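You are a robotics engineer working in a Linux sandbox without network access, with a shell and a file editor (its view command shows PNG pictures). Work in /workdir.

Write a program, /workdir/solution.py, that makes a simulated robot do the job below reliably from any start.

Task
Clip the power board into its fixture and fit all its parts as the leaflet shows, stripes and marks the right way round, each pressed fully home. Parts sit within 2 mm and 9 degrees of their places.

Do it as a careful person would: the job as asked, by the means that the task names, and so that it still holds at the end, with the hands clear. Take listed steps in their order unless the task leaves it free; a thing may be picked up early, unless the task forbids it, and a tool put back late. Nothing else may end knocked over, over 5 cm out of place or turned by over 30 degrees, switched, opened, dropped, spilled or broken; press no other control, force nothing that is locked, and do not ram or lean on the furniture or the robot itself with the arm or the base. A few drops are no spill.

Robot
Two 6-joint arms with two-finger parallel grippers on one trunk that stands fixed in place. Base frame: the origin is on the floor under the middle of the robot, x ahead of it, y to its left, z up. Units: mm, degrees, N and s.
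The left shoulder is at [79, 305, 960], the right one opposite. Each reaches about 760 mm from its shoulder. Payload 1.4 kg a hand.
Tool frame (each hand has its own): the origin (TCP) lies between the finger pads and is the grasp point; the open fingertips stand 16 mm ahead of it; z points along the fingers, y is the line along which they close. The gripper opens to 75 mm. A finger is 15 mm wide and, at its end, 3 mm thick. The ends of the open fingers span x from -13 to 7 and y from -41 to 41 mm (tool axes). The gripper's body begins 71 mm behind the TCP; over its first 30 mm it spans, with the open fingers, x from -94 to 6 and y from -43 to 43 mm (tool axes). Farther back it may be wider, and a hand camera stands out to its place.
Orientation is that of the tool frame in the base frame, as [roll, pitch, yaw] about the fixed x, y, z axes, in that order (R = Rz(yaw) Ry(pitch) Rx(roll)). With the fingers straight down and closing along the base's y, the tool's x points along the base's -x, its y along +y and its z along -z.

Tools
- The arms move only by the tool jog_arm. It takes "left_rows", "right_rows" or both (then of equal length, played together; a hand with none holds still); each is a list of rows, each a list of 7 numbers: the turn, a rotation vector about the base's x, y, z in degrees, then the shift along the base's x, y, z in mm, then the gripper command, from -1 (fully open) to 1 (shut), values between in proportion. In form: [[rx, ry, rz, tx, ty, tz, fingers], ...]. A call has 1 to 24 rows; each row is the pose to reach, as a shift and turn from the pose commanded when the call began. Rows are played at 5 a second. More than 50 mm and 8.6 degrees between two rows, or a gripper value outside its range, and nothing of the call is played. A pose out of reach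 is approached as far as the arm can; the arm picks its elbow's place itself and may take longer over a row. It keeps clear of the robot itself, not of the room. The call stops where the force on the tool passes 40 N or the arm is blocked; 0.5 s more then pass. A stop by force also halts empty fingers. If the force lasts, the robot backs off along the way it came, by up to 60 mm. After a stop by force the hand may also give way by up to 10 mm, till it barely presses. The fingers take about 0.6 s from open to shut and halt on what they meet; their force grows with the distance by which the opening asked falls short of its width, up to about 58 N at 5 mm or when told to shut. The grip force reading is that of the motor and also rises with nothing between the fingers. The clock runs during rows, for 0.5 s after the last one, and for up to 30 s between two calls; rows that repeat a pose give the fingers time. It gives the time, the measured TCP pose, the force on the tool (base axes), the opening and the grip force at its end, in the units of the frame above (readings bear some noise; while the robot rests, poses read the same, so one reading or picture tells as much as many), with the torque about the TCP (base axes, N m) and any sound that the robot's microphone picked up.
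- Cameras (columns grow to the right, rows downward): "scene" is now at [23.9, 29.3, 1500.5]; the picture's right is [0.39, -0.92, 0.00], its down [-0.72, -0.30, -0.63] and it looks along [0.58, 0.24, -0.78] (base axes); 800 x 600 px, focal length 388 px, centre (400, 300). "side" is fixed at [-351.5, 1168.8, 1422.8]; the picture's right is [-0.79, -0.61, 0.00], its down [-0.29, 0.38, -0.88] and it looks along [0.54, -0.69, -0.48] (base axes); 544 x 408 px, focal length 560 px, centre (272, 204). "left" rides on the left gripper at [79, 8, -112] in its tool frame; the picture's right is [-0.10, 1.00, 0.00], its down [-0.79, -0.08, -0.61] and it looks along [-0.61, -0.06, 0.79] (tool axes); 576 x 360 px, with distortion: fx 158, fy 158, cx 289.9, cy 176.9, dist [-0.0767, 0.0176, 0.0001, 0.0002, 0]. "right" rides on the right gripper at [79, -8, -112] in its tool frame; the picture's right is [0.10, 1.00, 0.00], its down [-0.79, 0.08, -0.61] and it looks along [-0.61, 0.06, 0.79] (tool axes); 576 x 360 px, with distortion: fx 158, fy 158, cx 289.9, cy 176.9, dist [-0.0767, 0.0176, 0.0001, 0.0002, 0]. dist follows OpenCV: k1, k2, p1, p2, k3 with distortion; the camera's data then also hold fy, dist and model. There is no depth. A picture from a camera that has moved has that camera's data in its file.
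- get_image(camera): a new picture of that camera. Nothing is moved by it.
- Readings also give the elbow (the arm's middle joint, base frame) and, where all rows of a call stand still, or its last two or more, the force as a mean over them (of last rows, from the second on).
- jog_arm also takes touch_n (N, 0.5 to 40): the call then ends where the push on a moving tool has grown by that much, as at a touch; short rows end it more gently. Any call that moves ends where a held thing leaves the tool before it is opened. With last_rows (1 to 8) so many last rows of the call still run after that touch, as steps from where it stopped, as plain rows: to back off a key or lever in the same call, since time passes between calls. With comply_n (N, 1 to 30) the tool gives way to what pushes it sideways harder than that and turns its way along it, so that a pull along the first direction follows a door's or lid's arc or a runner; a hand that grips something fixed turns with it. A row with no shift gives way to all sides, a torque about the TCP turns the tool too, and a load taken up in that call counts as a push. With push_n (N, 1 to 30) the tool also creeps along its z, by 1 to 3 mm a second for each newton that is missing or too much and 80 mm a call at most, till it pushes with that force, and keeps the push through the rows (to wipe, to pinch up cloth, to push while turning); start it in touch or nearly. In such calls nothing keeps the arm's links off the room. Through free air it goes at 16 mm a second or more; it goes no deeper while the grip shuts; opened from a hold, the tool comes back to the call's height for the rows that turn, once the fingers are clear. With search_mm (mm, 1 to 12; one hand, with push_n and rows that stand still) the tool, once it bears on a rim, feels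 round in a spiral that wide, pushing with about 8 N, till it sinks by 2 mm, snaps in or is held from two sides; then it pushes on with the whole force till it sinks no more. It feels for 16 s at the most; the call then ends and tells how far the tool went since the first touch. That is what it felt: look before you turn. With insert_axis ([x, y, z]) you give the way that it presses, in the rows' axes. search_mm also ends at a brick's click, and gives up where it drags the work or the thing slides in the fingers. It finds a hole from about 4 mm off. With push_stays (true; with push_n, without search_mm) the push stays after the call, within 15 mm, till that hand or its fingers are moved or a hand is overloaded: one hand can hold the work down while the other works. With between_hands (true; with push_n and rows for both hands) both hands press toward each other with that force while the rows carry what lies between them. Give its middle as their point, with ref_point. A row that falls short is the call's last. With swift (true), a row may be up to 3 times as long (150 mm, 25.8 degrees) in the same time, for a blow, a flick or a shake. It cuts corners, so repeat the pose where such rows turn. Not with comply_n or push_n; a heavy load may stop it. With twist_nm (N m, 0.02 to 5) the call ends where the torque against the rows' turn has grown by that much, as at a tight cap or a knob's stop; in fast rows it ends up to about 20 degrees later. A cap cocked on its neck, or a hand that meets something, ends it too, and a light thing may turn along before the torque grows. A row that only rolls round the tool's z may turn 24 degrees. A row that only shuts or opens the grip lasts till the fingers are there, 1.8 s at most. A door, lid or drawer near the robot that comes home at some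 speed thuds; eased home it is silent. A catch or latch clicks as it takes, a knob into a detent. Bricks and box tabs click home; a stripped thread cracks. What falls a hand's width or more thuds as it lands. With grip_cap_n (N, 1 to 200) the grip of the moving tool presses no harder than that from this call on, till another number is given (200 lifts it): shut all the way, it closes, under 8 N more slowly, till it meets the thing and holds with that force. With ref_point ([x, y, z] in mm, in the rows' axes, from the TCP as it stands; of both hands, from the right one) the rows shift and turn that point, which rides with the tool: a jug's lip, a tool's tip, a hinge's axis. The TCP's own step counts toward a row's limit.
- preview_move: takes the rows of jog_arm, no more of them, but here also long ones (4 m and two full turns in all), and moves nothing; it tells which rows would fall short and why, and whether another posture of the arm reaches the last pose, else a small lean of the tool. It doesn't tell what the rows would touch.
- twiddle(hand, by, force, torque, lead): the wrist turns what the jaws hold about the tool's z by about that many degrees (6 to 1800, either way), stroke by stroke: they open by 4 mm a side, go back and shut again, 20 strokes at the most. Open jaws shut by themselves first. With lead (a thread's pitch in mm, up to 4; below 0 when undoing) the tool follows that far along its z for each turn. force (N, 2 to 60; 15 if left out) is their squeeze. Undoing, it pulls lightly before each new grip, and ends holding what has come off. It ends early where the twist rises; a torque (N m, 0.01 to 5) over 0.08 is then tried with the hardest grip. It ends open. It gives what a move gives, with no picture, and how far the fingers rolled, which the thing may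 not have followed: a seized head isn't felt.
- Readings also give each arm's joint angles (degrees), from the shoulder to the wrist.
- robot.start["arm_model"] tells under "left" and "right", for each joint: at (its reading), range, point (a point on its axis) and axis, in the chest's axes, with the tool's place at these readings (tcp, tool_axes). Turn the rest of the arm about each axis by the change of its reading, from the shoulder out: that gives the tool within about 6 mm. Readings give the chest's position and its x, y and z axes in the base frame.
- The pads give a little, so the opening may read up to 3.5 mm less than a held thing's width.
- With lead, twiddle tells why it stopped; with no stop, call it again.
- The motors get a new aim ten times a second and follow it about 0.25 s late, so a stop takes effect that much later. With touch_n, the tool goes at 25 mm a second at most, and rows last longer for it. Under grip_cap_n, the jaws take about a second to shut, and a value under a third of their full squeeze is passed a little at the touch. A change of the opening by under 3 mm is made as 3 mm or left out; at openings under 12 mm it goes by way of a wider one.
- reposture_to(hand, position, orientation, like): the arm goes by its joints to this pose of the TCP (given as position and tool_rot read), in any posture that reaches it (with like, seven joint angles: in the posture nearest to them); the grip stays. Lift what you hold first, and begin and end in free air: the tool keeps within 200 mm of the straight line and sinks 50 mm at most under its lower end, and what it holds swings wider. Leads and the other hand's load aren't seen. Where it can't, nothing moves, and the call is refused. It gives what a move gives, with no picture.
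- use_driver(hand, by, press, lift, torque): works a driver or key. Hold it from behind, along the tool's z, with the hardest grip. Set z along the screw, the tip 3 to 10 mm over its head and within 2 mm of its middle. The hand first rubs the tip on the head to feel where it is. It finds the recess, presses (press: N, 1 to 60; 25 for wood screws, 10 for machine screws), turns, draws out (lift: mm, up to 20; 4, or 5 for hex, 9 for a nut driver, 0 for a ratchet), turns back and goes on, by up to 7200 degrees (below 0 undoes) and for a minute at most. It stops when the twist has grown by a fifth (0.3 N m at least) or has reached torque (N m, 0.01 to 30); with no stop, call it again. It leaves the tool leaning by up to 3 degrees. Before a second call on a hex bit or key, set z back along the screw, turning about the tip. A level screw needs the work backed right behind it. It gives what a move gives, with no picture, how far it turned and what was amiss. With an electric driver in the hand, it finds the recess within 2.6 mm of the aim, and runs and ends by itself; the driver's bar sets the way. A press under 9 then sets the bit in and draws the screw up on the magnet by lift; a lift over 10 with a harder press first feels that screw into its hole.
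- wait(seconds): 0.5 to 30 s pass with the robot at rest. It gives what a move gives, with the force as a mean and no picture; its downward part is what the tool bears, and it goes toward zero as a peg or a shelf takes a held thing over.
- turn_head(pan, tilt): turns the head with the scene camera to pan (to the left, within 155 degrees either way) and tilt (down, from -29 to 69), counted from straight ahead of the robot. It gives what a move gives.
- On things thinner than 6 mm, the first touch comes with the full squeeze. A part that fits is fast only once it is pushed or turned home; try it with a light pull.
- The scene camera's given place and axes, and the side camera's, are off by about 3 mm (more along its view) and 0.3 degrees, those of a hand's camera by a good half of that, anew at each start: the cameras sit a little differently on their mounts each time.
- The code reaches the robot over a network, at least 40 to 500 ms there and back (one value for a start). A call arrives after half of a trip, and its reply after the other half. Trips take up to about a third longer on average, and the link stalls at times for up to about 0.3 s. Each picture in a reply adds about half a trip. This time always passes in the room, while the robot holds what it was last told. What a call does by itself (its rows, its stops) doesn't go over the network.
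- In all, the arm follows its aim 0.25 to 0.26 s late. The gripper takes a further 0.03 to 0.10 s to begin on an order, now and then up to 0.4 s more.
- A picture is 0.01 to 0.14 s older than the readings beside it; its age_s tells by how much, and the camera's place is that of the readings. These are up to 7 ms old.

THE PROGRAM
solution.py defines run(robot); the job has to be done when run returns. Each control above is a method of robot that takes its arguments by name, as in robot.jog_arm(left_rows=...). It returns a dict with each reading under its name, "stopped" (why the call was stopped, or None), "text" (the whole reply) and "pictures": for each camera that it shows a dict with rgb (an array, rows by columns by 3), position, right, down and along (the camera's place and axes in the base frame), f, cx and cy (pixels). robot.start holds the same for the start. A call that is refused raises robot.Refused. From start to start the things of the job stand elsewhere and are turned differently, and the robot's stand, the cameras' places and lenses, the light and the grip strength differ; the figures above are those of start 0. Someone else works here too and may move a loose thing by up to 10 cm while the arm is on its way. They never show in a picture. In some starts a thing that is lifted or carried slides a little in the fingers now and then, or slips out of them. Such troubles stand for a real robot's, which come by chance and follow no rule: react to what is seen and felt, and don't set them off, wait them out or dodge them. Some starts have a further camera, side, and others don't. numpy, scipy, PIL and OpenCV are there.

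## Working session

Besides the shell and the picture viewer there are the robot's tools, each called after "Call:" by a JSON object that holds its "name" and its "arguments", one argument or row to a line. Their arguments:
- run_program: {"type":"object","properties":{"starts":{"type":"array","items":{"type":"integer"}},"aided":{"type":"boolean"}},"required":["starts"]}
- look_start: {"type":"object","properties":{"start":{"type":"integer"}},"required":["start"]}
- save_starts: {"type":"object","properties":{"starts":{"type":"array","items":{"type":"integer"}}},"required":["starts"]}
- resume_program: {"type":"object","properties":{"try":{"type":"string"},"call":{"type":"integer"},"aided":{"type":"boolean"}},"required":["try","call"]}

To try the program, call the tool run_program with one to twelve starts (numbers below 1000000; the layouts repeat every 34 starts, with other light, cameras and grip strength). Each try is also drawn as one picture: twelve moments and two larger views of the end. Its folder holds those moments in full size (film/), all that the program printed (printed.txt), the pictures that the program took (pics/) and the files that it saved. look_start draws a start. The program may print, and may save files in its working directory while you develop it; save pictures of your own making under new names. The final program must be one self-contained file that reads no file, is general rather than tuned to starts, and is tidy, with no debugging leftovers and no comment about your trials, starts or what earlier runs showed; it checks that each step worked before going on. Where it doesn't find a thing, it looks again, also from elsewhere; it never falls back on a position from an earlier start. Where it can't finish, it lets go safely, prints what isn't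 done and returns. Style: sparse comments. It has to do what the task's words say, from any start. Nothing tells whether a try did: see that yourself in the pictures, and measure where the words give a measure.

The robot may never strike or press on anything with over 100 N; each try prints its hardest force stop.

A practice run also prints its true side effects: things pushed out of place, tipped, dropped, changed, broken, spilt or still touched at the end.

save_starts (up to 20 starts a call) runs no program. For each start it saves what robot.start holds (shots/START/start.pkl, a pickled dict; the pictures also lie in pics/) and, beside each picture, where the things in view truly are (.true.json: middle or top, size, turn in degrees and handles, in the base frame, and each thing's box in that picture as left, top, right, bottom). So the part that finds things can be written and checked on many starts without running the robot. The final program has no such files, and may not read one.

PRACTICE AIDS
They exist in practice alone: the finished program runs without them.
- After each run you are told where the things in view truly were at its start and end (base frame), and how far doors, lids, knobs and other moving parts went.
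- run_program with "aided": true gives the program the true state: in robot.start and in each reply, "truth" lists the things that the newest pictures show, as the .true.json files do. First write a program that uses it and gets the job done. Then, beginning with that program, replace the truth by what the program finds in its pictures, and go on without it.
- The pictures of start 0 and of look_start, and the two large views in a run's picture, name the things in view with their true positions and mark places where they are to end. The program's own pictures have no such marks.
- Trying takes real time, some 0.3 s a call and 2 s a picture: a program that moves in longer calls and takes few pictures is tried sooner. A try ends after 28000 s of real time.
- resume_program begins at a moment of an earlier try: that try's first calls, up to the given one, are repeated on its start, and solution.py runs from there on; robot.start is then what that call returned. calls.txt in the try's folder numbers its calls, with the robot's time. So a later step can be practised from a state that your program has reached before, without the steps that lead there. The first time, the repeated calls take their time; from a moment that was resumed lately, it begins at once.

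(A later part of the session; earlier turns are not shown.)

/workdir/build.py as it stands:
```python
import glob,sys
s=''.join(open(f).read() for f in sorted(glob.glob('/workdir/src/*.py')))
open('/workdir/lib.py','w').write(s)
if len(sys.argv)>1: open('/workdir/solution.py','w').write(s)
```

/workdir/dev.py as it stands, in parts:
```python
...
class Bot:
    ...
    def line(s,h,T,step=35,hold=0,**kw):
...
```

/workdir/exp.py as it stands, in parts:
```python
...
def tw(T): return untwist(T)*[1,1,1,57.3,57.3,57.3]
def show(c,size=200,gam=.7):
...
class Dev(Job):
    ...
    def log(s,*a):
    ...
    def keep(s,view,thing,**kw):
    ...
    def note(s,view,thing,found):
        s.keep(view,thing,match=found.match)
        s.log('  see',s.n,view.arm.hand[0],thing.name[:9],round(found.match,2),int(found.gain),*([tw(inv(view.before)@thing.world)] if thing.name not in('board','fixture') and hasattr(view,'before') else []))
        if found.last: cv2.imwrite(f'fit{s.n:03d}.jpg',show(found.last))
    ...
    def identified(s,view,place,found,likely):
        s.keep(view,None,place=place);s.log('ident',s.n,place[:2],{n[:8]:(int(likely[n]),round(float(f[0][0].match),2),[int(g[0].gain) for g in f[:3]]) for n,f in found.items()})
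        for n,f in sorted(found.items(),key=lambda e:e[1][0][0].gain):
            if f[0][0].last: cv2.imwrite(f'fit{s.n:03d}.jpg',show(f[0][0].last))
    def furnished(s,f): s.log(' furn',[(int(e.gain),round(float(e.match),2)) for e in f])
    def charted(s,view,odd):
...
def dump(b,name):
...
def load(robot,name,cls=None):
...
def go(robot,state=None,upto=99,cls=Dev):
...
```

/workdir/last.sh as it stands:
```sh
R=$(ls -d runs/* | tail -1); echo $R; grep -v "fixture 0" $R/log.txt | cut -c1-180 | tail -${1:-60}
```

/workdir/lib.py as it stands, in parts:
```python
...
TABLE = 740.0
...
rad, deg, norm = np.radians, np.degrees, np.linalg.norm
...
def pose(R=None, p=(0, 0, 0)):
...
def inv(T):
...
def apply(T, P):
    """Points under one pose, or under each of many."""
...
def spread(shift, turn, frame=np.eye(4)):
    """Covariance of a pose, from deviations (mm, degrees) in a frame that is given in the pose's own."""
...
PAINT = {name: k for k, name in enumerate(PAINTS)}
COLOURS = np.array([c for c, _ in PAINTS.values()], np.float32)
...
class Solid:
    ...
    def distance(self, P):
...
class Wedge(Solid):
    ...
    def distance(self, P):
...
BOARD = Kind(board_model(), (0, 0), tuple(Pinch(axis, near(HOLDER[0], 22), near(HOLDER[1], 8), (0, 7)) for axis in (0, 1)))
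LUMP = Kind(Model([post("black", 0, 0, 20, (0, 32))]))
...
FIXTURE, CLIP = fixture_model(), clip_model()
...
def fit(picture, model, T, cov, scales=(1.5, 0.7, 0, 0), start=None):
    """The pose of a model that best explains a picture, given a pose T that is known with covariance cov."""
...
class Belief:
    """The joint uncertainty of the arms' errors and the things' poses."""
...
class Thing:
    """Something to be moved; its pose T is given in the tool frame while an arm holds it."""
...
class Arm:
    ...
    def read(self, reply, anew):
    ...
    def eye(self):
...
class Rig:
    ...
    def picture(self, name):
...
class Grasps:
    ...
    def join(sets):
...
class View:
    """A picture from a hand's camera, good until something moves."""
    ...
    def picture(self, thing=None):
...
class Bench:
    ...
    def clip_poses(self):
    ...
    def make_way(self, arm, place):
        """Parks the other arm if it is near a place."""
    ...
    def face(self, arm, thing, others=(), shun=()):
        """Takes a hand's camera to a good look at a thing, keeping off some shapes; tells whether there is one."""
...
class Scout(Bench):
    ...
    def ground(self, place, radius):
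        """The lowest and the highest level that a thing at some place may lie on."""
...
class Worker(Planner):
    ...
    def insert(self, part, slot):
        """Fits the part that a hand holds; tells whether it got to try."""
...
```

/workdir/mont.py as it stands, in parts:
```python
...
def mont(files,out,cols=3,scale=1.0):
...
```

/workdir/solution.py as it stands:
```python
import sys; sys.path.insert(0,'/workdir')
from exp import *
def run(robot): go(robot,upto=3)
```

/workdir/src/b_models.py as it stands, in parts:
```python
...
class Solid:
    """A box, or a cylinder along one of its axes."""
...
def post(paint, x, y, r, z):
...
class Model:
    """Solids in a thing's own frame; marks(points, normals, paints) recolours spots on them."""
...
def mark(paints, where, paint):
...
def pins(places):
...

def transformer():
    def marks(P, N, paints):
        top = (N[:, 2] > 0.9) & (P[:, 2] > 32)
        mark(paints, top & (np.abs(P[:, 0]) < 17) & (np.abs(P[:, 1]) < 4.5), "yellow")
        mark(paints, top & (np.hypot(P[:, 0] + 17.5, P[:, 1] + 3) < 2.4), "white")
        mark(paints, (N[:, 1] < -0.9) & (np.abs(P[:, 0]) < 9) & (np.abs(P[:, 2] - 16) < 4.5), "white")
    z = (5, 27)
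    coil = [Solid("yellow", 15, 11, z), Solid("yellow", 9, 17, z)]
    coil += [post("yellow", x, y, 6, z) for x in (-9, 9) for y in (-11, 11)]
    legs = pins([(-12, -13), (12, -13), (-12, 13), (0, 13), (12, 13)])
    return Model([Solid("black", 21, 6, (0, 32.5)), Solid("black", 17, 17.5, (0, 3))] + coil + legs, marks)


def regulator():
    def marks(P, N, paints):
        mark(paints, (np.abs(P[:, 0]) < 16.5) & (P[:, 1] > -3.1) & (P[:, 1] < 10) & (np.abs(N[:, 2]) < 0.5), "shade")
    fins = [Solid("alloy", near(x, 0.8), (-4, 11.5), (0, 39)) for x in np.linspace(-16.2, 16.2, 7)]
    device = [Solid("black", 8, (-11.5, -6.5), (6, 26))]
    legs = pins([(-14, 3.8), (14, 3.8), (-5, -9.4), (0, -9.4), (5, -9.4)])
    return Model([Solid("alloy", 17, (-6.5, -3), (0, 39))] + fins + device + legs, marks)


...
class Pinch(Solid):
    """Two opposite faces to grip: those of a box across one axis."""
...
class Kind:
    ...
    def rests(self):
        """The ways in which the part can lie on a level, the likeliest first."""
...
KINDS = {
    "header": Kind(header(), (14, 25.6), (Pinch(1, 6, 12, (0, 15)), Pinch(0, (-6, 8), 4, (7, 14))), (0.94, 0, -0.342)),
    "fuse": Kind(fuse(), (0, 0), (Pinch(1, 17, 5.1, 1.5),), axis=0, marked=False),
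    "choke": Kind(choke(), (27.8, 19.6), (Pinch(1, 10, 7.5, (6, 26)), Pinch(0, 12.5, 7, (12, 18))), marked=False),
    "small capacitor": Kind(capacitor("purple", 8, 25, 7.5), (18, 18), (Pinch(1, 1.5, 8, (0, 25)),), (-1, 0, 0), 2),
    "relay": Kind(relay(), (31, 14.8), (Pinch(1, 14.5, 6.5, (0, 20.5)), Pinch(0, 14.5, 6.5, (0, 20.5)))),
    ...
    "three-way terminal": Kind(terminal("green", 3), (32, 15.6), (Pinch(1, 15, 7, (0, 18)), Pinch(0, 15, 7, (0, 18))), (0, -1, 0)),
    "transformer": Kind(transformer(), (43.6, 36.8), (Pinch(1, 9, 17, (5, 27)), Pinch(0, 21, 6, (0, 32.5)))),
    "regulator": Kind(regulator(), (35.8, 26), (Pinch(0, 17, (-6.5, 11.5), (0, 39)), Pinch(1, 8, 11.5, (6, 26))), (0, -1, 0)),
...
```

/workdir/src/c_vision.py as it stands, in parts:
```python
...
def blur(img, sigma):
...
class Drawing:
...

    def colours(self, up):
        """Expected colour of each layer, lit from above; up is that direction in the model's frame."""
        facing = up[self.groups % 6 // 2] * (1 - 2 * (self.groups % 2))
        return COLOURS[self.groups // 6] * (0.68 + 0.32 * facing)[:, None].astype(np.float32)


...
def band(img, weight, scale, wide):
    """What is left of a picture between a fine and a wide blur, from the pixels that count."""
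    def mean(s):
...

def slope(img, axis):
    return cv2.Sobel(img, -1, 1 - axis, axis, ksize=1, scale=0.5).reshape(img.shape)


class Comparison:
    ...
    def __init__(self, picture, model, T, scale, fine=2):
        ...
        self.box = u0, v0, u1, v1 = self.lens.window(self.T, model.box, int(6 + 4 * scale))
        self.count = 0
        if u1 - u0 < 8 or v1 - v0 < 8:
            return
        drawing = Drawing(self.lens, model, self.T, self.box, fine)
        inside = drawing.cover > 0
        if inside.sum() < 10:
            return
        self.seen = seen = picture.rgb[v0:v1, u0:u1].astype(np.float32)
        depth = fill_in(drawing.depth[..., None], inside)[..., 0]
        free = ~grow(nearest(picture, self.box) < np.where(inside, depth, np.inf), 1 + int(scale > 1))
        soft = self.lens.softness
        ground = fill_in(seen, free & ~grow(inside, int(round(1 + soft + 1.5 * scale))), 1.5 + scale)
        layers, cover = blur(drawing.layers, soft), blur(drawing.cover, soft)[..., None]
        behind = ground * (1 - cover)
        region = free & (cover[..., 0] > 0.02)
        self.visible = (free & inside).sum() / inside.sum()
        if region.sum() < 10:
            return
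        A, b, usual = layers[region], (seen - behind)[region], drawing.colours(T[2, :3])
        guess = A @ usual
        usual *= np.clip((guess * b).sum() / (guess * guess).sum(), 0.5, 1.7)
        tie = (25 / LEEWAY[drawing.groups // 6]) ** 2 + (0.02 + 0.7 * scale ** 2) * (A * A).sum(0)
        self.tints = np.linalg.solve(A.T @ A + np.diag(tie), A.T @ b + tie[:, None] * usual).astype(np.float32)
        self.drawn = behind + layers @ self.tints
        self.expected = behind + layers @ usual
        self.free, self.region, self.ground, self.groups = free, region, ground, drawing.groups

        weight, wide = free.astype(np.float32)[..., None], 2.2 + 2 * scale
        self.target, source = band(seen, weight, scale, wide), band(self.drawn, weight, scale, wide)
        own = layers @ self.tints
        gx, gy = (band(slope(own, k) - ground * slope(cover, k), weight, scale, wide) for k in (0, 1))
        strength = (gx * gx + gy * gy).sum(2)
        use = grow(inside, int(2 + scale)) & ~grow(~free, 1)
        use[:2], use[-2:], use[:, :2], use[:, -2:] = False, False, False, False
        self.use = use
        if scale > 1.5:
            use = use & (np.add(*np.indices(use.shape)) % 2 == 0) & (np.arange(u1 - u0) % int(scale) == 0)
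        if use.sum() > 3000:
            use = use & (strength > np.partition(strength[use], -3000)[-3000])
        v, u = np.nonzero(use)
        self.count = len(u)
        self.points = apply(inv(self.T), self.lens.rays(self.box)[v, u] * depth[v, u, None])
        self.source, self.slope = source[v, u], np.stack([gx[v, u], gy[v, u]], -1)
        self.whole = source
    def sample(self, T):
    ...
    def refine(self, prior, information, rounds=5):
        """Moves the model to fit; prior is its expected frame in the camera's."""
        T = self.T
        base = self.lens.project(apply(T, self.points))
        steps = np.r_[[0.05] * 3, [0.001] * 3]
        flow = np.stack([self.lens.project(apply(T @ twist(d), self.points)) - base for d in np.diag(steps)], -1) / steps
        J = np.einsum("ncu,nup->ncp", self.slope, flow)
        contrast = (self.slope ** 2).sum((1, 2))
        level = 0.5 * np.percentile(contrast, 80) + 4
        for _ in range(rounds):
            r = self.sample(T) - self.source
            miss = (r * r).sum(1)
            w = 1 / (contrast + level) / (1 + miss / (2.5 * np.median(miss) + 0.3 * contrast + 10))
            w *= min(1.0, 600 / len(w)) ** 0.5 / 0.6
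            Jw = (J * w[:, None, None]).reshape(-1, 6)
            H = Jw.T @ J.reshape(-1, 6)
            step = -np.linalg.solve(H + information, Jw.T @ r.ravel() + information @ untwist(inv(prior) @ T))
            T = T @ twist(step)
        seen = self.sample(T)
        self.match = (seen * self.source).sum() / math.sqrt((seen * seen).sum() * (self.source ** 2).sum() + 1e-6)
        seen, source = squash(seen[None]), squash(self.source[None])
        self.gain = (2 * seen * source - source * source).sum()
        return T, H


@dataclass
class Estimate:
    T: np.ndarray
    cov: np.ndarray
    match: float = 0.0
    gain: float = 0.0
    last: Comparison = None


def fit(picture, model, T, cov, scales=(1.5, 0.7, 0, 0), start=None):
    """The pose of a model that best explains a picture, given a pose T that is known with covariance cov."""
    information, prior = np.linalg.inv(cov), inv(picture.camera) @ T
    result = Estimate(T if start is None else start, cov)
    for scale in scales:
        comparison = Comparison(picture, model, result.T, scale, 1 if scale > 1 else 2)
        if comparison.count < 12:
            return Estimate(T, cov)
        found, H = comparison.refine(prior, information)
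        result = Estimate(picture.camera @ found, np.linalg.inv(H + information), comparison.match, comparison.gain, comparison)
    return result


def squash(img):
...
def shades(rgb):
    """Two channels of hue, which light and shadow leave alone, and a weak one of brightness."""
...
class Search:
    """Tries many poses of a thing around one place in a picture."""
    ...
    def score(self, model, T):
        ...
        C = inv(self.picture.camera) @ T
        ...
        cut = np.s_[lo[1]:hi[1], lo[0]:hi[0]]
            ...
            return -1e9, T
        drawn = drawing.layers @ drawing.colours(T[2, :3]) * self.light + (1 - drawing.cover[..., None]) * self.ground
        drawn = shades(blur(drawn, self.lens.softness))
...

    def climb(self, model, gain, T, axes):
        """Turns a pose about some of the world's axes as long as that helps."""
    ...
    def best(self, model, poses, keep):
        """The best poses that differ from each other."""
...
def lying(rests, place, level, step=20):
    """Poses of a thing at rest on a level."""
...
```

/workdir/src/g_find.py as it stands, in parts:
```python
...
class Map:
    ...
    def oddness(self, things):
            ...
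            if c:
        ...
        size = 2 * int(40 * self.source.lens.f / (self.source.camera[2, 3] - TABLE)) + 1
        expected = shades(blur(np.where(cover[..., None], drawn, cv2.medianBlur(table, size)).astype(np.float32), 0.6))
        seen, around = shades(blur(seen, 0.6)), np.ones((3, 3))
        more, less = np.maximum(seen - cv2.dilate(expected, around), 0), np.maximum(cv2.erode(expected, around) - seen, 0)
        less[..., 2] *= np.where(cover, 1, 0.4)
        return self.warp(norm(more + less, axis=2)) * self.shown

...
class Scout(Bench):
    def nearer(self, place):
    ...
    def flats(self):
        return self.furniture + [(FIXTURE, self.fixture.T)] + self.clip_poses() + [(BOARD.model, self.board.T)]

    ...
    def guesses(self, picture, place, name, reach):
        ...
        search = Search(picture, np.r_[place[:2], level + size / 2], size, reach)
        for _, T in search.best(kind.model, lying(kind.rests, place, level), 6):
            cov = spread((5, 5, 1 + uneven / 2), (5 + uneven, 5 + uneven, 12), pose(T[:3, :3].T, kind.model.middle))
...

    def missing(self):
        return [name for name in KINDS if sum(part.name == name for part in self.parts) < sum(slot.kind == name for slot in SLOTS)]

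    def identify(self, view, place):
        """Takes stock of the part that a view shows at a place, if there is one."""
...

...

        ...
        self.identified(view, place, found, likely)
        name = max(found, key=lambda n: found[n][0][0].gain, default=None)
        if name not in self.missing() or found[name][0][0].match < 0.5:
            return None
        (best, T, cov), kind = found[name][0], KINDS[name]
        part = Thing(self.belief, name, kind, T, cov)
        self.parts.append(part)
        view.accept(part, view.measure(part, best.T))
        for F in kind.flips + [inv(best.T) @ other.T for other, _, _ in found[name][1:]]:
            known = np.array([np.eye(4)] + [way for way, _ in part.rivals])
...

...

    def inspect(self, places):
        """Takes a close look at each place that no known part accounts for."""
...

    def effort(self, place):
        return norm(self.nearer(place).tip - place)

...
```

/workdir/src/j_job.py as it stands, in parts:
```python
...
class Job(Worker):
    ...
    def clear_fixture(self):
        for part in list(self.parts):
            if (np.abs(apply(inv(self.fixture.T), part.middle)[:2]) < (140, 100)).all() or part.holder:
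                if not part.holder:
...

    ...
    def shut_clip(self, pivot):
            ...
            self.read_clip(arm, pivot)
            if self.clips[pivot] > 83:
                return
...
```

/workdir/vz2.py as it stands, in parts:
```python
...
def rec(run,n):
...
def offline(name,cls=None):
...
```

View /workdir/v/a.png

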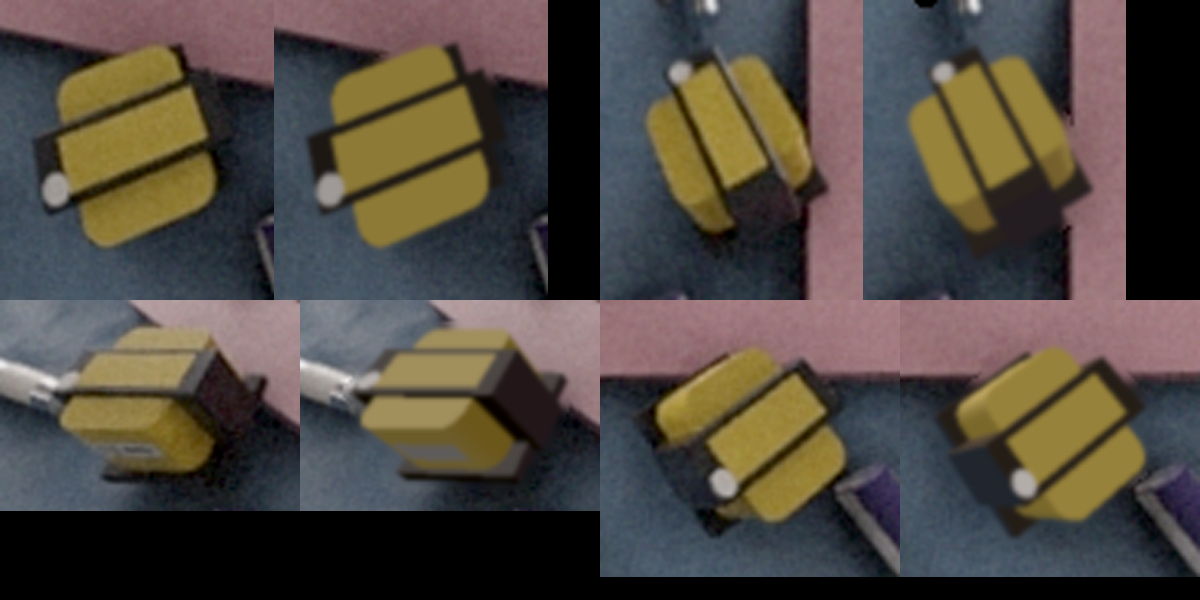

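```bash
cd /workdir; python - <<'E'
p='src/b_models.py';s=open(p).read()
a=s.index('def transformer():');b=s.index('def regulator():')
s=s[:a]+'''def transformer():
    def marks(P, N, paints):
        top = (N[:, 2] > 0.9) & (P[:, 2] > 31)
        mark(paints, top & (np.abs(P[:, 0]) < 15.6) & (np.abs(P[:, 1]) < 5.5), "yellow")
        mark(paints, top & (np.hypot(P[:, 0] + 18, P[:, 1] + 3.5) < 2.9), "white")
        mark(paints, (N[:, 1] < -0.9) & (np.abs(P[:, 0]) < 7) & (np.abs(P[:, 2] - 17) < 4.5), "lid")
    z = (6, 29.8)
    coil = [Solid("yellow", 14.5, 11.5, z), Solid("yellow", 9.5, 16.5, z)]
    coil += [post("yellow", x, y, 5, z) for x in (-9.5, 9.5) for y in (-11.5, 11.5)]
    legs = pins([(-12, -13), (12, -13), (-12, 13), (0, 13), (12, 13)])
    return Model([Solid("black", 21, 7.5, (0, 32)), Solid("black", 18.5, 17.5, (0, 4.5))] + coil + legs, marks)


'''+s[b:]
s=s.replace("(Pinch(1, 9, 17, (5, 27)), Pinch(0, 21, 6, (0, 32.5)))","(Pinch(1, 9.5, 16.5, (6, 29)), Pinch(0, 21, 7.5, (0, 32)))")
open(p,'w').write(s)
E
python build.py; cat > t31.py <<'E'
from vz2 import *
b=offline('029_start17/state85')
def presence(c):
    w=c.region&c.free
    s,e,g=(shades(blur(x.astype(np.float32),1))[w] for x in (c.seen,c.expected,c.ground))
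    return 1-((s-e)**2).sum()/max(((s-g)**2).sum(),((e-g)**2).sum())
for n in range(16,40):
    P,d=rec('029',n);P.others=P.others[:2];place=d['place'];level=np.mean(b.ground(place,15));t=time.time()
    S=Search(P,np.r_[place[:2],level+12],30,18);o=[]
    for name,K in KINDS.items():
        f=S.best(K.model,lying(K.rests[:6:2],place,level,30),1)
        if f: o.append((f[0][0],name))
    o.sort(reverse=True);line=[]
    for g0,name in o[:2]:
        K=KINDS[name];size=norm(K.model.box.half);S=Search(P,np.r_[place[:2],level+size/2],size,18)
        f=S.best(K.model,lying(K.rests,place,level),2)
        if not f: continue
        g,T=max((S.climb(K.model,g,T,[2]) for g,T in f),key=lambda x:x[0])
        e=fit(P,K.model,T,spread((5,5,2),(7,7,8),pose(T[:3,:3].T,K.model.middle))+spread(0,30*(np.arange(3)==K.axis)),(1.2,.7,0,0))
        line.append(f'{name[:8]} {g0:.0f} {g:.0f} m{e.match:.2f} g{e.gain:.0f} p{presence(e.last) if e.last else -9:.2f}')
    print(n,' | '.join(line),f'{time.time()-t:.1f}s')
E
python t31.py
```

```text
16 four-way 594 674 m0.80 g506 p0.99 | large ca 519 617 m0.58 g278 p0.84 2.6s
17 regulato 159 99 m0.06 g-874 p0.66 | fuse 39 15 m0.55 g27 p-0.55 2.5s
18 large ca 558 1002 m0.52 g226 p0.97 | fuse 273 209 m0.46 g36 p-0.03 2.8s
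19 three-wa 396 294 m0.91 g273 p0.87 | choke 69 67 m0.43 g13 p0.35 2.4s
20 fuse 113 83 m0.84 g311 p0.77 | regulato 81 99 m0.43 g-79 p0.63 2.5s
21 choke 381 340 m0.84 g562 p0.79 | header 146 90 m0.57 g318 p0.68 2.5s
22 relay 469 961 m0.78 g539 p0.76 3.9s
23 header 209 201 m0.85 g510 p0.95 | fuse 64 9 m0.58 g7 p0.57 2.1s
24 relay 284 343 m0.89 g549 p0.65 | header 71 49 m0.41 g23 p0.63 2.6s
25 fuse 41 31 m0.75 g168 p0.63 1.9s
26 transfor 731 1332 m0.93 g1256 p0.98 | fuse 207 70 m0.62 g38 p0.08 2.2s
27 small ca 160 175 m0.48 g78 p0.88 | fuse 4 72 m0.52 g91 p-1.12 2.4s
28 small ca 292 135 m0.36 g43 p0.78 3.3s
29 header 51 22 m0.58 g83 p0.86 | fuse 46 27 m0.81 g262 p0.60 1.9s
30 fuse 133 99 m0.91 g345 p-0.03 | header 79 46 m0.50 g29 p0.71 1.9s
31  1.2s
32 fuse 232 216 m0.57 g198 p0.94 | header 167 97 m0.39 g-246 p0.38 1.6s
33 header 187 92 m0.68 g152 p-0.35 | fuse 80 112 m0.75 g100 p-0.98 2.1s
34 fuse 109 82 m0.38 g10 p0.22 | header 55 89 m0.52 g94 p0.16 2.1s
35  1.5s
36  2.1s
37 regulato 145 212 m0.30 g-258 p-0.96 | small ca 137 73 m0.69 g92 p-0.17 3.1s
38 large ca 641 652 m0.59 g264 p0.96 | four-way 192 68 m0.27 g-57 p0.70 3.1s
39 regulato 121 148 m0.55 g-41 p0.40 | header 92 73 m0.94 g167 p0.03 2.2s
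```

```bash
cd /workdir; python - <<'E'
p='src/c_vision.py';s=open(p).read()
s=s.replace('''    def colours(self, up):
        """Expected colour of each layer, lit from above; up is that direction in the model's frame."""
        facing = up[self.groups % 6 // 2] * (1 - 2 * (self.groups % 2))
        return COLOURS[self.groups // 6] * (0.68 + 0.32 * facing)[:, None].astype(np.float32)
''','''    def colours(self, up, ground):
        """Expected colour of each layer, lit from above (up, in the model's frame); bare alloy mirrors the ground."""
        facing = up[self.groups % 6 // 2] * (1 - 2 * (self.groups % 2))
        mirror = (0.8 * (self.groups // 6 == PAINT["alloy"]) * np.clip(1 - 1.5 * facing, 0, 1))[:, None]
        return (COLOURS[self.groups // 6] * (0.68 + 0.32 * facing)[:, None] * (1 - mirror) + 0.85 * mirror * ground).astype(np.float32)
''')
s=s.replace("drawing.colours(T[2, :3])\n","drawing.colours(T[2, :3], ground[region].mean(0))\n")
s=s.replace("drawing.colours(T[2, :3]) * self.light","drawing.colours(T[2, :3], self.ground / self.light) * self.light")
open(p,'w').write(s)
E
python build.py; cat > t32.py <<'E'
from vz2 import *
b=offline('029_start17/state85');ims=[]
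for run,n,name in (('029',17,'regulator'),('029',18,'large capacitor'),('029',38,'large capacitor'),('029',27,'small capacitor'),('029',28,'small capacitor'),('029',32,'fuse')):
    P,d=rec(run,n);P.others=P.others[:2];place=d['place'];level=740
    K=KINDS[name];size=norm(K.model.box.half);S=Search(P,np.r_[place[:2],level+size/2],size,18)
    f=S.best(K.model,lying(K.rests,place,level),4)
    f=sorted((S.climb(K.model,g,T,[2]) for g,T in f),key=lambda x:-x[0])
    es=[fit(P,K.model,T,spread((5,5,2),(7,7,8),pose(T[:3,:3].T,K.model.middle))+spread(0,30*(np.arange(3)==K.axis)),(1.2,.7,0,0)) for g,T in f]
    print(n,[(int(g),round(float(e.match),2),int(e.gain)) for (g,T),e in zip(f,es)])
    e=max(es,key=lambda e:e.gain);ims.append(show(e.last,300));print(tw(e.T),P.lens.softness)
mont(ims,'v/a.png',2,1)
E
python t32.py
```

```text
17 [(296, 0.9, 1357), (111, 0.07, -881), (105, 0.07, -868), (33, 0.25, -446)]
[ 605.6 -398.1  748.    85.5  -23.5  -23.1] 0.75
18 [(1002, 0.52, 226), (954, 0.54, 277), (949, 0.51, 252), (946, 0.55, 272)]
[309.1 105.1 749.4 -71.8 -55.6   6.4] 1.1
38 [(652, 0.59, 263), (634, 0.6, 291), (632, 0.54, 188), (615, 0.62, 231)]
[288.9 -41.5 753.2 -41.8 -80.   48.5] 0.75
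27 [(197, 0.64, 124), (191, 0.54, 100), (174, 0.48, 77), (167, 0.46, 66)]
[ 237.  -354.9  755.6  -87.2   57.3  -44.6] 0.75
28 [(135, 0.27, -35), (135, 0.36, 42), (127, 0.29, -11), (106, 0.32, -105)]
[ 213.6 -440.9  749.   -48.1   87.6   96.9] 0.75
32 [(215, 0.58, 199), (215, 0.57, 198), (56, 0.48, 41), (56, 0.48, 35)]
[ 266.3 -235.8  752.2   -6.8   -8.2   96. ] 0.75
```

View /workdir/v/a.png

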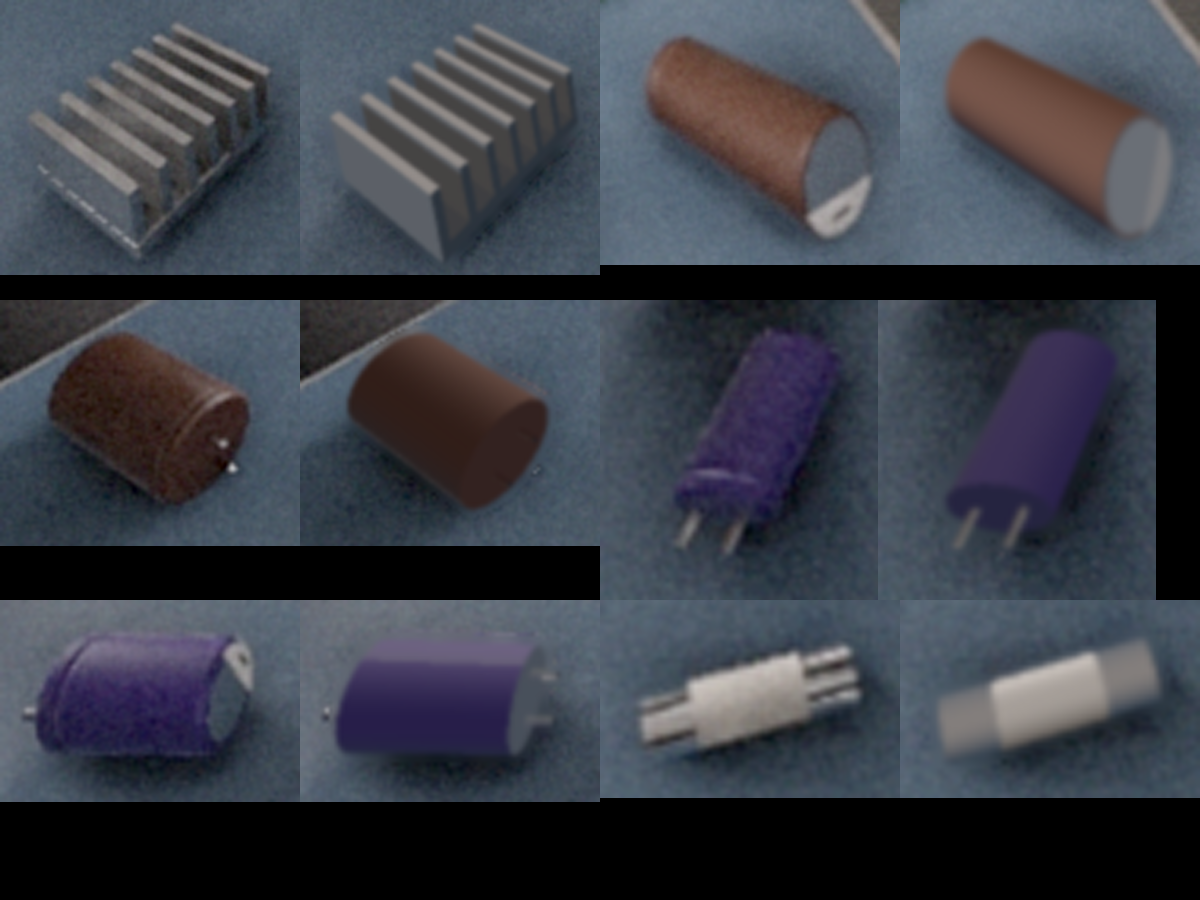

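```bash
cd /workdir; python - <<'E'
p='src/c_vision.py';s=open(p).read()
s=s.replace('''        self.use = use
        if scale > 1.5:''','''        self.use, self.weight, self.wide = use, weight, wide
        if scale > 1.5:''')
s=s.replace('''        seen = self.sample(T)
        self.match = (seen * self.source).sum() / math.sqrt((seen * seen).sum() * (self.source ** 2).sum() + 1e-6)
        seen, source = squash(seen[None]), squash(self.source[None])
        self.gain = (2 * seen * source - source * source).sum()
        return T, H
''','''        return T, H

    def verdict(self):
        """How well the edges match, how much they explain, and how much better than bare ground the colours do."""
        seen, drawn, expected = (band(img @ HUES, self.weight, 0.7, self.wide)[self.use][None] for img in (self.seen, self.drawn, self.expected))
        match = (seen * drawn).sum() / math.sqrt((seen * seen).sum() * (drawn * drawn).sum() + 1e-6)
        gain = sum((2 * squash(seen) * squash(img) - squash(img) ** 2).sum() for img in (drawn, expected)) / 2
        seen, expected, ground = (shades(blur(img, 1))[self.region] for img in (self.seen, self.expected, self.ground))
        return match, gain, 1 - ((seen - expected) ** 2).sum() / (max(((img - ground) ** 2).sum() for img in (seen, expected)) + 1)
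''')
s=s.replace('''        result = Estimate(picture.camera @ found, np.linalg.inv(H + information), comparison.match, comparison.gain, comparison)
    return result
''','''        result = Estimate(picture.camera @ found, np.linalg.inv(H + information))
    return Estimate(result.T, result.cov, *comparison.verdict(), comparison)
''')
s=s.replace('''    gain: float = 0.0
''','''    gain: float = 0.0
    presence: float = 0.0
''')
s=s.replace('''def slope(img, axis):''','''HUES = (1.6 * np.eye(3) - 0.3).astype(np.float32)


def slope(img, axis):''')
s=s.replace("band(seen, weight, scale, wide), band(self.drawn, weight, scale, wide)","band(seen @ HUES, weight, scale, wide), band(self.drawn @ HUES, weight, scale, wide)")
s=s.replace("band(slope(own, k) - ground * slope(cover, k), weight, scale, wide)","band((slope(own, k) - ground * slope(cover, k)) @ HUES, weight, scale, wide)")
s=s.replace("        self.seen = seen =","        self.seen = seen =")
open(p,'w').write(s)
E
python build.py; sed -i 's/lying(K.rests,place,level),4)/lying(K.rests,place,level),8)/; s/round(float(e.match),2),int(e.gain))/round(float(e.match),2),int(e.gain),round(float(e.presence),2))/' t32.py; python t32.py
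```

```text
17 [(296, 0.89, 1251, 0.85), (250, 0.89, 1224, 0.83), (111, 0.12, -962, 0.7), (105, 0.12, -901, 0.72), (33, 0.27, -290, 0.43), (15, 0.1, -413, 0.35), (11, 0.15, -234, 0.36)]
[ 605.7 -397.9  748.    85.6  -23.6  -23.1] 0.75
18 [(1002, 0.62, 191, 0.97), (954, 0.61, 181, 0.96), (951, 0.78, 258, 0.97), (949, 0.61, 174, 0.96), (946, 0.65, 190, 0.97), (677, 0.61, 104, 0.84), (652, 0.59, 99, 0.84), (629, 0.6, 68, 0.84)]
[308.6 104.1 749.5 -34.5 -86.5 -41.4] 1.1
38 [(652, 0.68, 153, 0.96), (634, 0.68, 155, 0.96), (632, 0.66, 150, 0.97), (615, 0.72, 166, 0.97), (451, 0.63, 95, 0.95), (424, 0.68, 100, 0.95), (297, 0.68, -26, 0.72), (289, 0.64, 96, 0.83)]
[288.7 -40.9 752.8   5.  -86.    0.2] 0.75
27 [(197, 0.7, 63, 0.88), (191, 0.67, 63, 0.87), (174, 0.67, 62, 0.88), (167, 0.58, 30, 0.87), (146, 0.48, 4, 0.81), (123, 0.41, -54, 0.72), (118, 0.59, 21, 0.8), (13, 0.67, -6, -1.09)]
[ 236.7 -353.2  752.9  -82.    53.8  -54.8] 0.75
28 [(135, 0.38, -17, 0.82), (135, 0.41, -35, 0.81), (127, 0.42, -116, 0.65), (115, 0.46, 3, 0.77), (106, 0.34, -159, 0.6), (90, 0.5, 15, 0.77), (59, 0.43, -28, 0.81), (41, 0.41, -35, 0.75)]
[ 212.9 -417.4  752.5   11.5 -117.6  121. ] 0.75
32 [(215, 0.75, 203, 0.95), (215, 0.75, 203, 0.95), (56, 0.66, 57, 0.85), (56, 0.67, 59, 0.86), (56, 0.66, 63, 0.87), (56, 0.64, 56, 0.85), (56, 0.7, 80, 0.89), (56, 0.66, 55, 0.88)]
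[ 266.4 -235.9  751.9    7.1   -9.4  -83.9] 0.75
```

View /workdir/v/a.png

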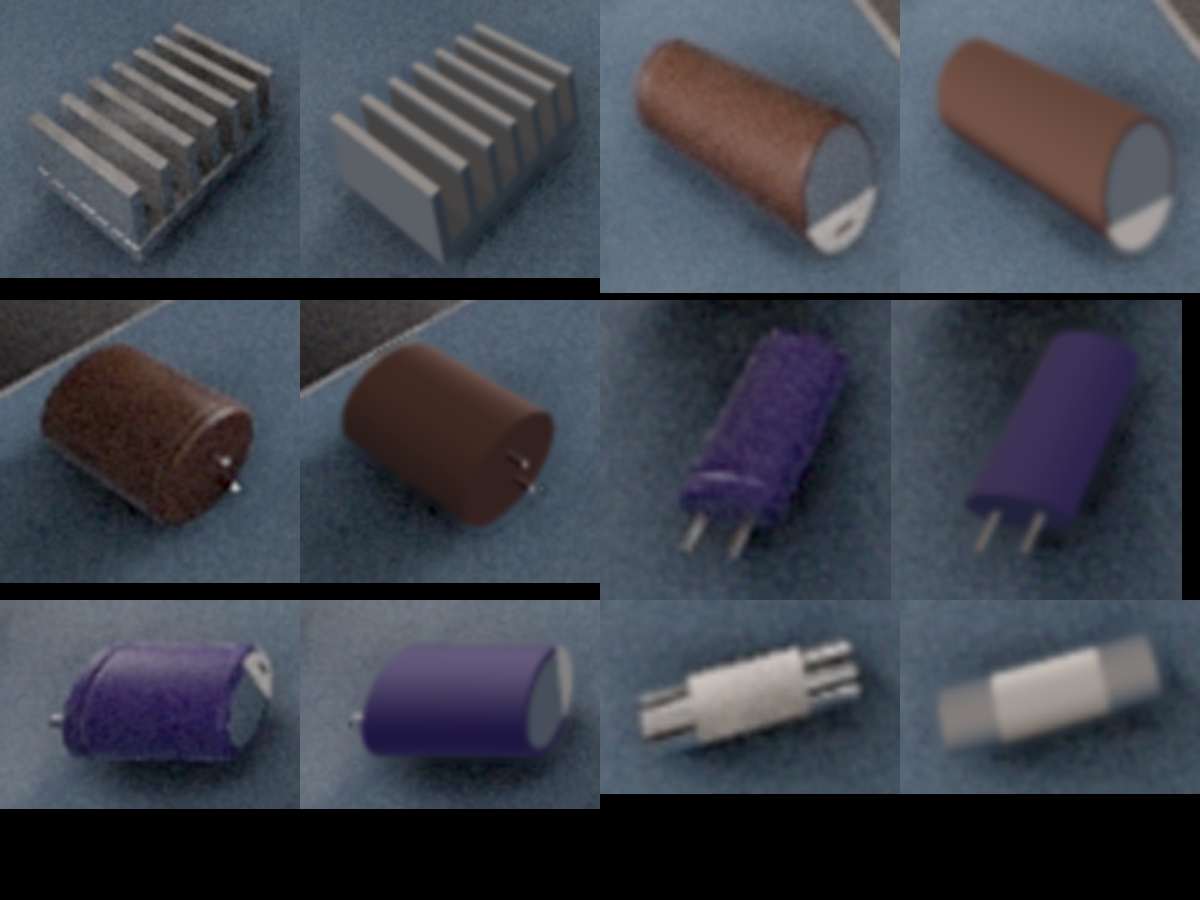

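```bash
cd /workdir; python - <<'E'
p='src/g_find.py';s=open(p).read()
a=s.index("        for _, T in search.best(kind.model, lying(kind.rests, place, level), 6):");b=s.index("    def missing(self)")
s=s[:a]+'''        for k, (gain, T) in enumerate(search.best(kind.model, lying(kind.rests, place, level), 8)):
            gain, T = search.climb(kind.model, gain, T, range(0 if uneven > 2 and k < 4 else 2, 3))
            cov = spread((5, 5, 3 + uneven / 2), (5 + uneven / 2, 5 + uneven / 2, 8), pose(T[:3, :3].T, kind.model.middle))
            cov += spread(0, 30 * (np.arange(3) == kind.axis))
            estimate = fit(picture, kind.model, T, cov, (1.2, 0.7, 0, 0))
            found.append((estimate.gain + gain, estimate, T, cov))
        return sorted(found, key=lambda guess: -guess[0])

'''+s[b:]
s=s.replace('''        name = max(found, key=lambda n: found[n][0][0].gain, default=None)
        if name not in self.missing() or found[name][0][0].match < 0.5:
            return None
        (best, T, cov), kind = found[name][0], KINDS[name]
''','''        name = max(found, key=lambda n: found[n][0][0], default=None)
        if name not in self.missing():
            return None
        (_, best, T, cov), kind = found[name][0], KINDS[name]
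        if best.match < 0.4 or best.presence < 0.55:
            return None
''').replace("for other, _, _ in found[name][1:]]","for _, other, _, _ in found[name][1:]]")
s=s.replace('''        expected = shades(blur(np.where(cover[..., None], drawn, cv2.medianBlur(table, size)).astype(np.float32), 0.6))
        seen, around = shades(blur(seen, 0.6)), np.ones((3, 3))
        more, less = np.maximum(seen - cv2.dilate(expected, around), 0), np.maximum(cv2.erode(expected, around) - seen, 0)
        less[..., 2] *= np.where(cover, 1, 0.4)
''','''        expected, seen = blur(np.where(cover[..., None], drawn, cv2.medianBlur(table, size)).astype(np.float32), 0.6), blur(seen, 0.6)
        shadow = np.clip(seen.sum(2) / (expected.sum(2) + 1), 0.5, 1)[..., None]
        expected, seen, around = shades(expected * shadow), shades(seen), np.ones((3, 3))
        more, less = np.maximum(seen - cv2.dilate(expected, around), 0), np.maximum(cv2.erode(expected, around) - seen, 0)
''')
open(p,'w').write(s)
p='exp.py';s=open(p).read()
a=s.index("        s.keep(view,None,place=place)");b=s.index("    def furnished")
s=s[:a]+'''        s.keep(view,None,place=place);s.log('ident',s.n,place[:2],*[f"{n[:8]} {f[0][0]:.0f} m{f[0][1].match:.2f} p{f[0][1].presence:.2f} |" for n,f in found.items()])
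        for n,f in sorted(found.items(),key=lambda e:e[1][0][0]):
            if f[0][1].last: cv2.imwrite(f'fit{s.n:03d}.jpg',show(f[0][1].last))
'''+s[b:]
s=s.replace("round(found.match,2),int(found.gain),","round(found.match,2),int(found.gain),round(found.presence,2),")
open(p,'w').write(s)
E
python build.py; cat > solution.py <<'E'
import sys; sys.path.insert(0,'/workdir')
from exp import *
def run(robot):
    b=load(robot,'029_start17/state114');b.parts=[p for p in b.parts if p.name not in('fuse','regulator','transformer')]
    dump(b,'s.pkl');go(robot,os.getcwd().split('/')[-1]+'/s',8)
E
```

```text
(no output)
```

Call:
{"name": "resume_program", "arguments": {
  "try": "029_start17",
  "call": 114,
  "aided": true
}}

```text
start 17: the program ran to its end; ended at 350 s after 56 calls; force stops 0; side effects: none; picture: runs/030_start17/film.png
truly, at the start (base frame, mm): power board middle [608.0, 369.0, 764.0], turned -36.0 degrees; signal header middle [605.0, -150.0, 746.0], turned 17.0 degrees; small capacitor middle [217.0, -422.0, 748.0], turned 177.0 degrees; small capacitor middle [251.0, -343.0, 748.0], turned -71.0 degrees; board relay middle [574.0, -304.0, 753.0], turned 47.0 degrees; board relay middle [525.0, -223.0, 753.0], turned -139.0 degrees; ring choke middle [318.0, 232.0, 756.0], turned -114.0 degrees; transformer middle [280.0, -301.0, 760.0], turned -69.0 degrees; three-way terminal middle [331.0, 23.0, 747.0], turned 63.0 degrees; four-way terminal middle [442.0, -216.0, 747.0], turned 20.0 degrees; large capacitor middle [274.0, -38.0, 752.0], turned -55.0 degrees; large capacitor middle [296.0, 126.0, 752.0], turned -107.0 degrees; finned regulator middle [599.0, -404.0, 751.0], turned -30.0 degrees; cartridge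 fuse middle [270.0, -229.0, 745.0], turned 95.0 degrees; front right swing clip middle [402.0, -147.0, 759.0], turned to 0.0 degrees (shut 0.0, open 90.0); front left swing clip middle [435.0, 68.0, 759.0], turned to 0.0 degrees (shut 0.0, open 90.0)
truly, at the end (base frame, mm): power board middle [451.0, -45.0, 760.0], turned -99.0 degrees; signal header middle [605.0, -150.0, 746.0], turned 17.0 degrees; small capacitor middle [217.0, -422.0, 748.0], turned 177.0 degrees; small capacitor middle [251.0, -343.0, 748.0], turned -71.0 degrees; board relay middle [574.0, -304.0, 753.0], turned 47.0 degrees; board relay middle [525.0, -223.0, 753.0], turned -139.0 degrees; ring choke middle [318.0, 232.0, 756.0], turned -114.0 degrees; transformer middle [280.0, -301.0, 760.0], turned -69.0 degrees; three-way terminal middle [331.0, 23.0, 747.0], turned 63.0 degrees; four-way terminal middle [442.0, -216.0, 747.0], turned 20.0 degrees; large capacitor middle [274.0, -38.0, 752.0], turned -55.0 degrees; large capacitor middle [296.0, 126.0, 752.0], turned -107.0 degrees; finned regulator middle [599.0, -404.0, 751.0], turned -30.0 degrees; cartridge fuse middle [270.0, -229.0, 745.0], turned 95.0 degrees; wide kitting plate middle [385.0, -338.0, 749.0], turned -99.0 degrees; back right swing clip middle [462.0, -152.0, 759.0], turned to 90.0 degrees (shut 0.0, open 90.0)
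truly, parts that move: front right swing clip turns from 0 (shut) to 90 (open) degrees: 0 at the start, 0 to 83.3 on the way, 83.3 at the end; front left swing clip turns from 0 (shut) to 90 (open) degrees: 0 at the start, 0 to 90 on the way, 90 at the end; back right swing clip turns from 0 (shut) to 90 (open) degrees: 0 at the start, 0 to 90 on the way, 90 at the end; back left swing clip turns from 0 (shut) to 90 (open) degrees: 0 at the start, 0 to 90 on the way, 90 at the end
```

```bash
cd /workdir; ./last.sh 90
```

```text
runs/030_start17
240 == 3 shut a clip call 114 cpu 0
245   see 1 l board 0.85 2075 0.85
256   see 2 l board 0.8 3446 0.82
256   see 3 l board 0.83 114 0.96
256   clip (-109, -28) left 87.61
256 == 4 shut a clip call 124 cpu 1
261   see 4 l board 0.84 4738 0.88
274   see 5 l board 0.83 1010 0.84
274   see 6 l board 0.84 127 0.97
274   clip (-109, 28) left 89.64
274 == 5 shut a clip call 135 cpu 2
284   see 7 r board 0.73 1370 0.66
293   see 8 r board 0.81 4414 0.81
293   see 9 r board 0.8 107 0.97
293   clip (109, -28) right 83.27
293 == 6 shut a clip call 145 cpu 2
298   see 10 r board 0.77 3891 0.74
309   see 11 r board 0.83 868 0.86
309   see 12 r board 0.83 117 0.95
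309   clip (109, 28) right 89.05
309 == 7 look round call 154 cpu 3
317  furn [(1720, 0.37), (1720, 0.37)]
317  furn [(862, 0.73)]
317  furn [(941, 0.88)]
317  furn [(253, 0.53)]
324 ident 14 [ 217.7 -431.2] small ca 366 m0.73 p0.81 |
324   weigh 24 [(2, 0, 115), (1, 0, 107), (22, 0, 103), (23, 0, 88)]
328 ident 15 [ 277.6 -313.4] transfor 2752 m0.93 p0.98 |
328   weigh 10 [(0, 0, 1356), (3, 0, 1134), (4, 0, 104), (7, 0, 63)]
335 ident 16 [ 270.8 -235.7] header 126 m0.58 p0.79 | fuse 485 m0.82 p0.94 |
335   weigh 3 [(0, 0, 253), (1, 0, 31), (2, 0, -105)]
340 ident 17 [ 412.  -140.1] three-wa 260 m0.33 p0.62 | choke 86 m0.46 p0.63 |
344 ident 18 [ 470.3 -148.8] fuse 87 m0.66 p0.95 | header 120 m0.58 p0.19 |
349 ident 19 [ 612.2 -419.5] large ca 293 m0.41 p0.56 | regulato 2128 m0.97 p0.86 |
349   weigh 8 [(0, 0, 1799), (2, 0, 1782), (4, 0, -168), (1, 0, -183)]
349 == end call 170 cpu 25
```

```bash
cd /workdir; rm -f v/*; python - <<'E'
import cv2,numpy as np
a=cv2.imread('runs/030_start17/odd013.jpg')
top=a[:420];bot=a[420:]
x=np.hstack([top[20:380,130:700],bot[20:380,130:700]])
r=cv2.resize(top[60:220,190:350],None,fx=3.5,fy=3.5,interpolation=cv2.INTER_CUBIC)
s=cv2.imread('runs/029_start17/scene001.png');print(s.shape)
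s2=cv2.imread('runs/030_start17/scene013.png')
from mont import mont
mont([x,np.hstack([r[:360],cv2.resize(s[190:310,130:320],None,fx=3,fy=3,interpolation=cv2.INTER_CUBIC)])],'v/a.png',1,1)
E
```

```text
(600, 800, 3)
```

View /workdir/v/a.png

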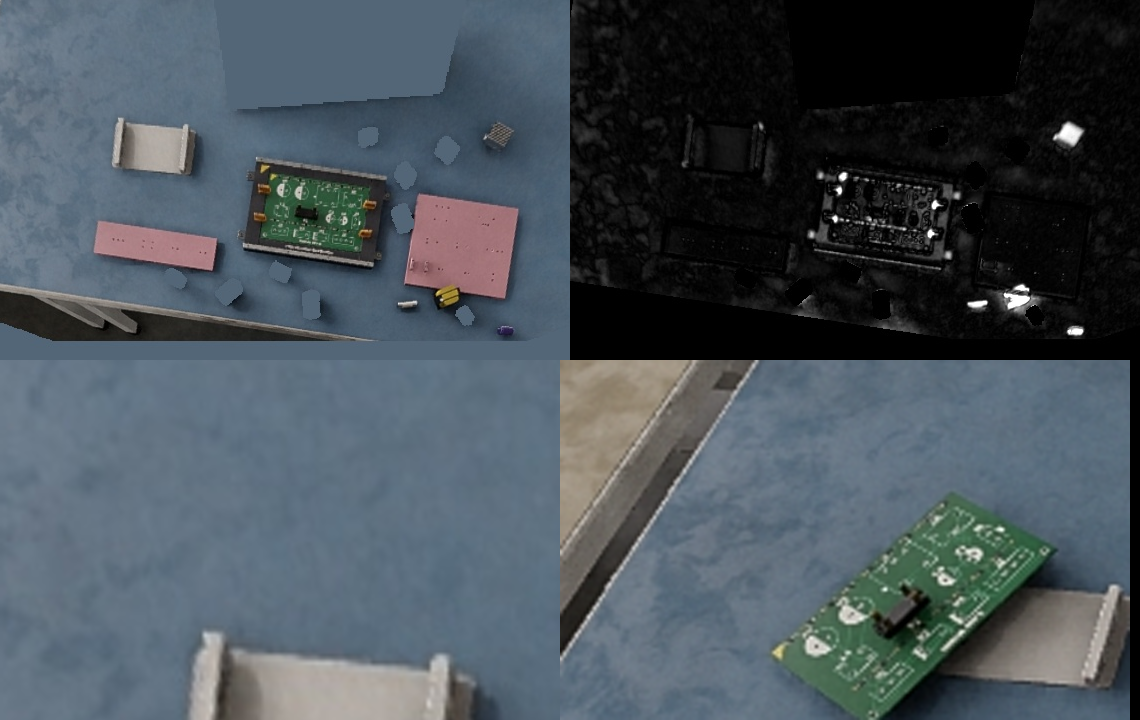

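```bash
cd /workdir; python - <<'E'
p='src/g_find.py';s=open(p).read()
s=s.replace("return self.furniture + [(FIXTURE, self.fixture.T)] + self.clip_poses() + [(BOARD.model, self.board.T)]","return self.furniture + [(FIXTURE, self.fixture.T), (BOARD.model, self.board.T)] + self.clip_poses()")
a=s.index("    def inspect(self, places):");b=s.index("    def effort(")
s=s[:a]+'''    def in_fixture(self, place):
        return (np.abs(apply(inv(self.fixture.T), place)[:2]) < (140, 100)).all()

    def inspect(self, places):
        """Takes a close look at the places that no known part accounts for; till the board is in, only in the fixture."""
        self.unknown = [(LUMP.model, pose(None, (*place[:2], TABLE))) for place in places]
        while self.missing():
            efforts = [self.effort(T[:3, 3]) + 30 * k if self.mounted or self.in_fixture(T[:3, 3]) else np.inf for k, (_, T) in enumerate(self.unknown)]
            if not np.isfinite(efforts).any():
                return
            model, T = self.unknown.pop(int(np.argmin(efforts)))
            place, arm = apply(T, model.middle), self.nearer(T[:3, 3])
            if any(part.model.distance(apply(inv(part.world), place)) < 9 for part in self.parts):
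                continue
            lump = Thing(Belief(), "lump", LUMP, T, np.eye(6))
            self.make_way(arm, place)
            if self.face(arm, lump, shun=[(model, T)]):
                self.identify(View(self, arm), place)
        self.unknown = []

'''+s[b:]
open(p,'w').write(s)
p='src/j_job.py';s=open(p).read()
s=s.replace("(np.abs(apply(inv(self.fixture.T), part.middle)[:2]) < (140, 100)).all()","self.in_fixture(part.middle)").replace("self.clips[pivot] > 83","self.clips[pivot] > 85")
open(p,'w').write(s)
E
python build.py; cat > solution.py <<'E'
import sys; sys.path.insert(0,'/workdir')
from exp import *
def run(robot): go(robot,'030_start17/state170',9)
E
```

```text
(no output)
```

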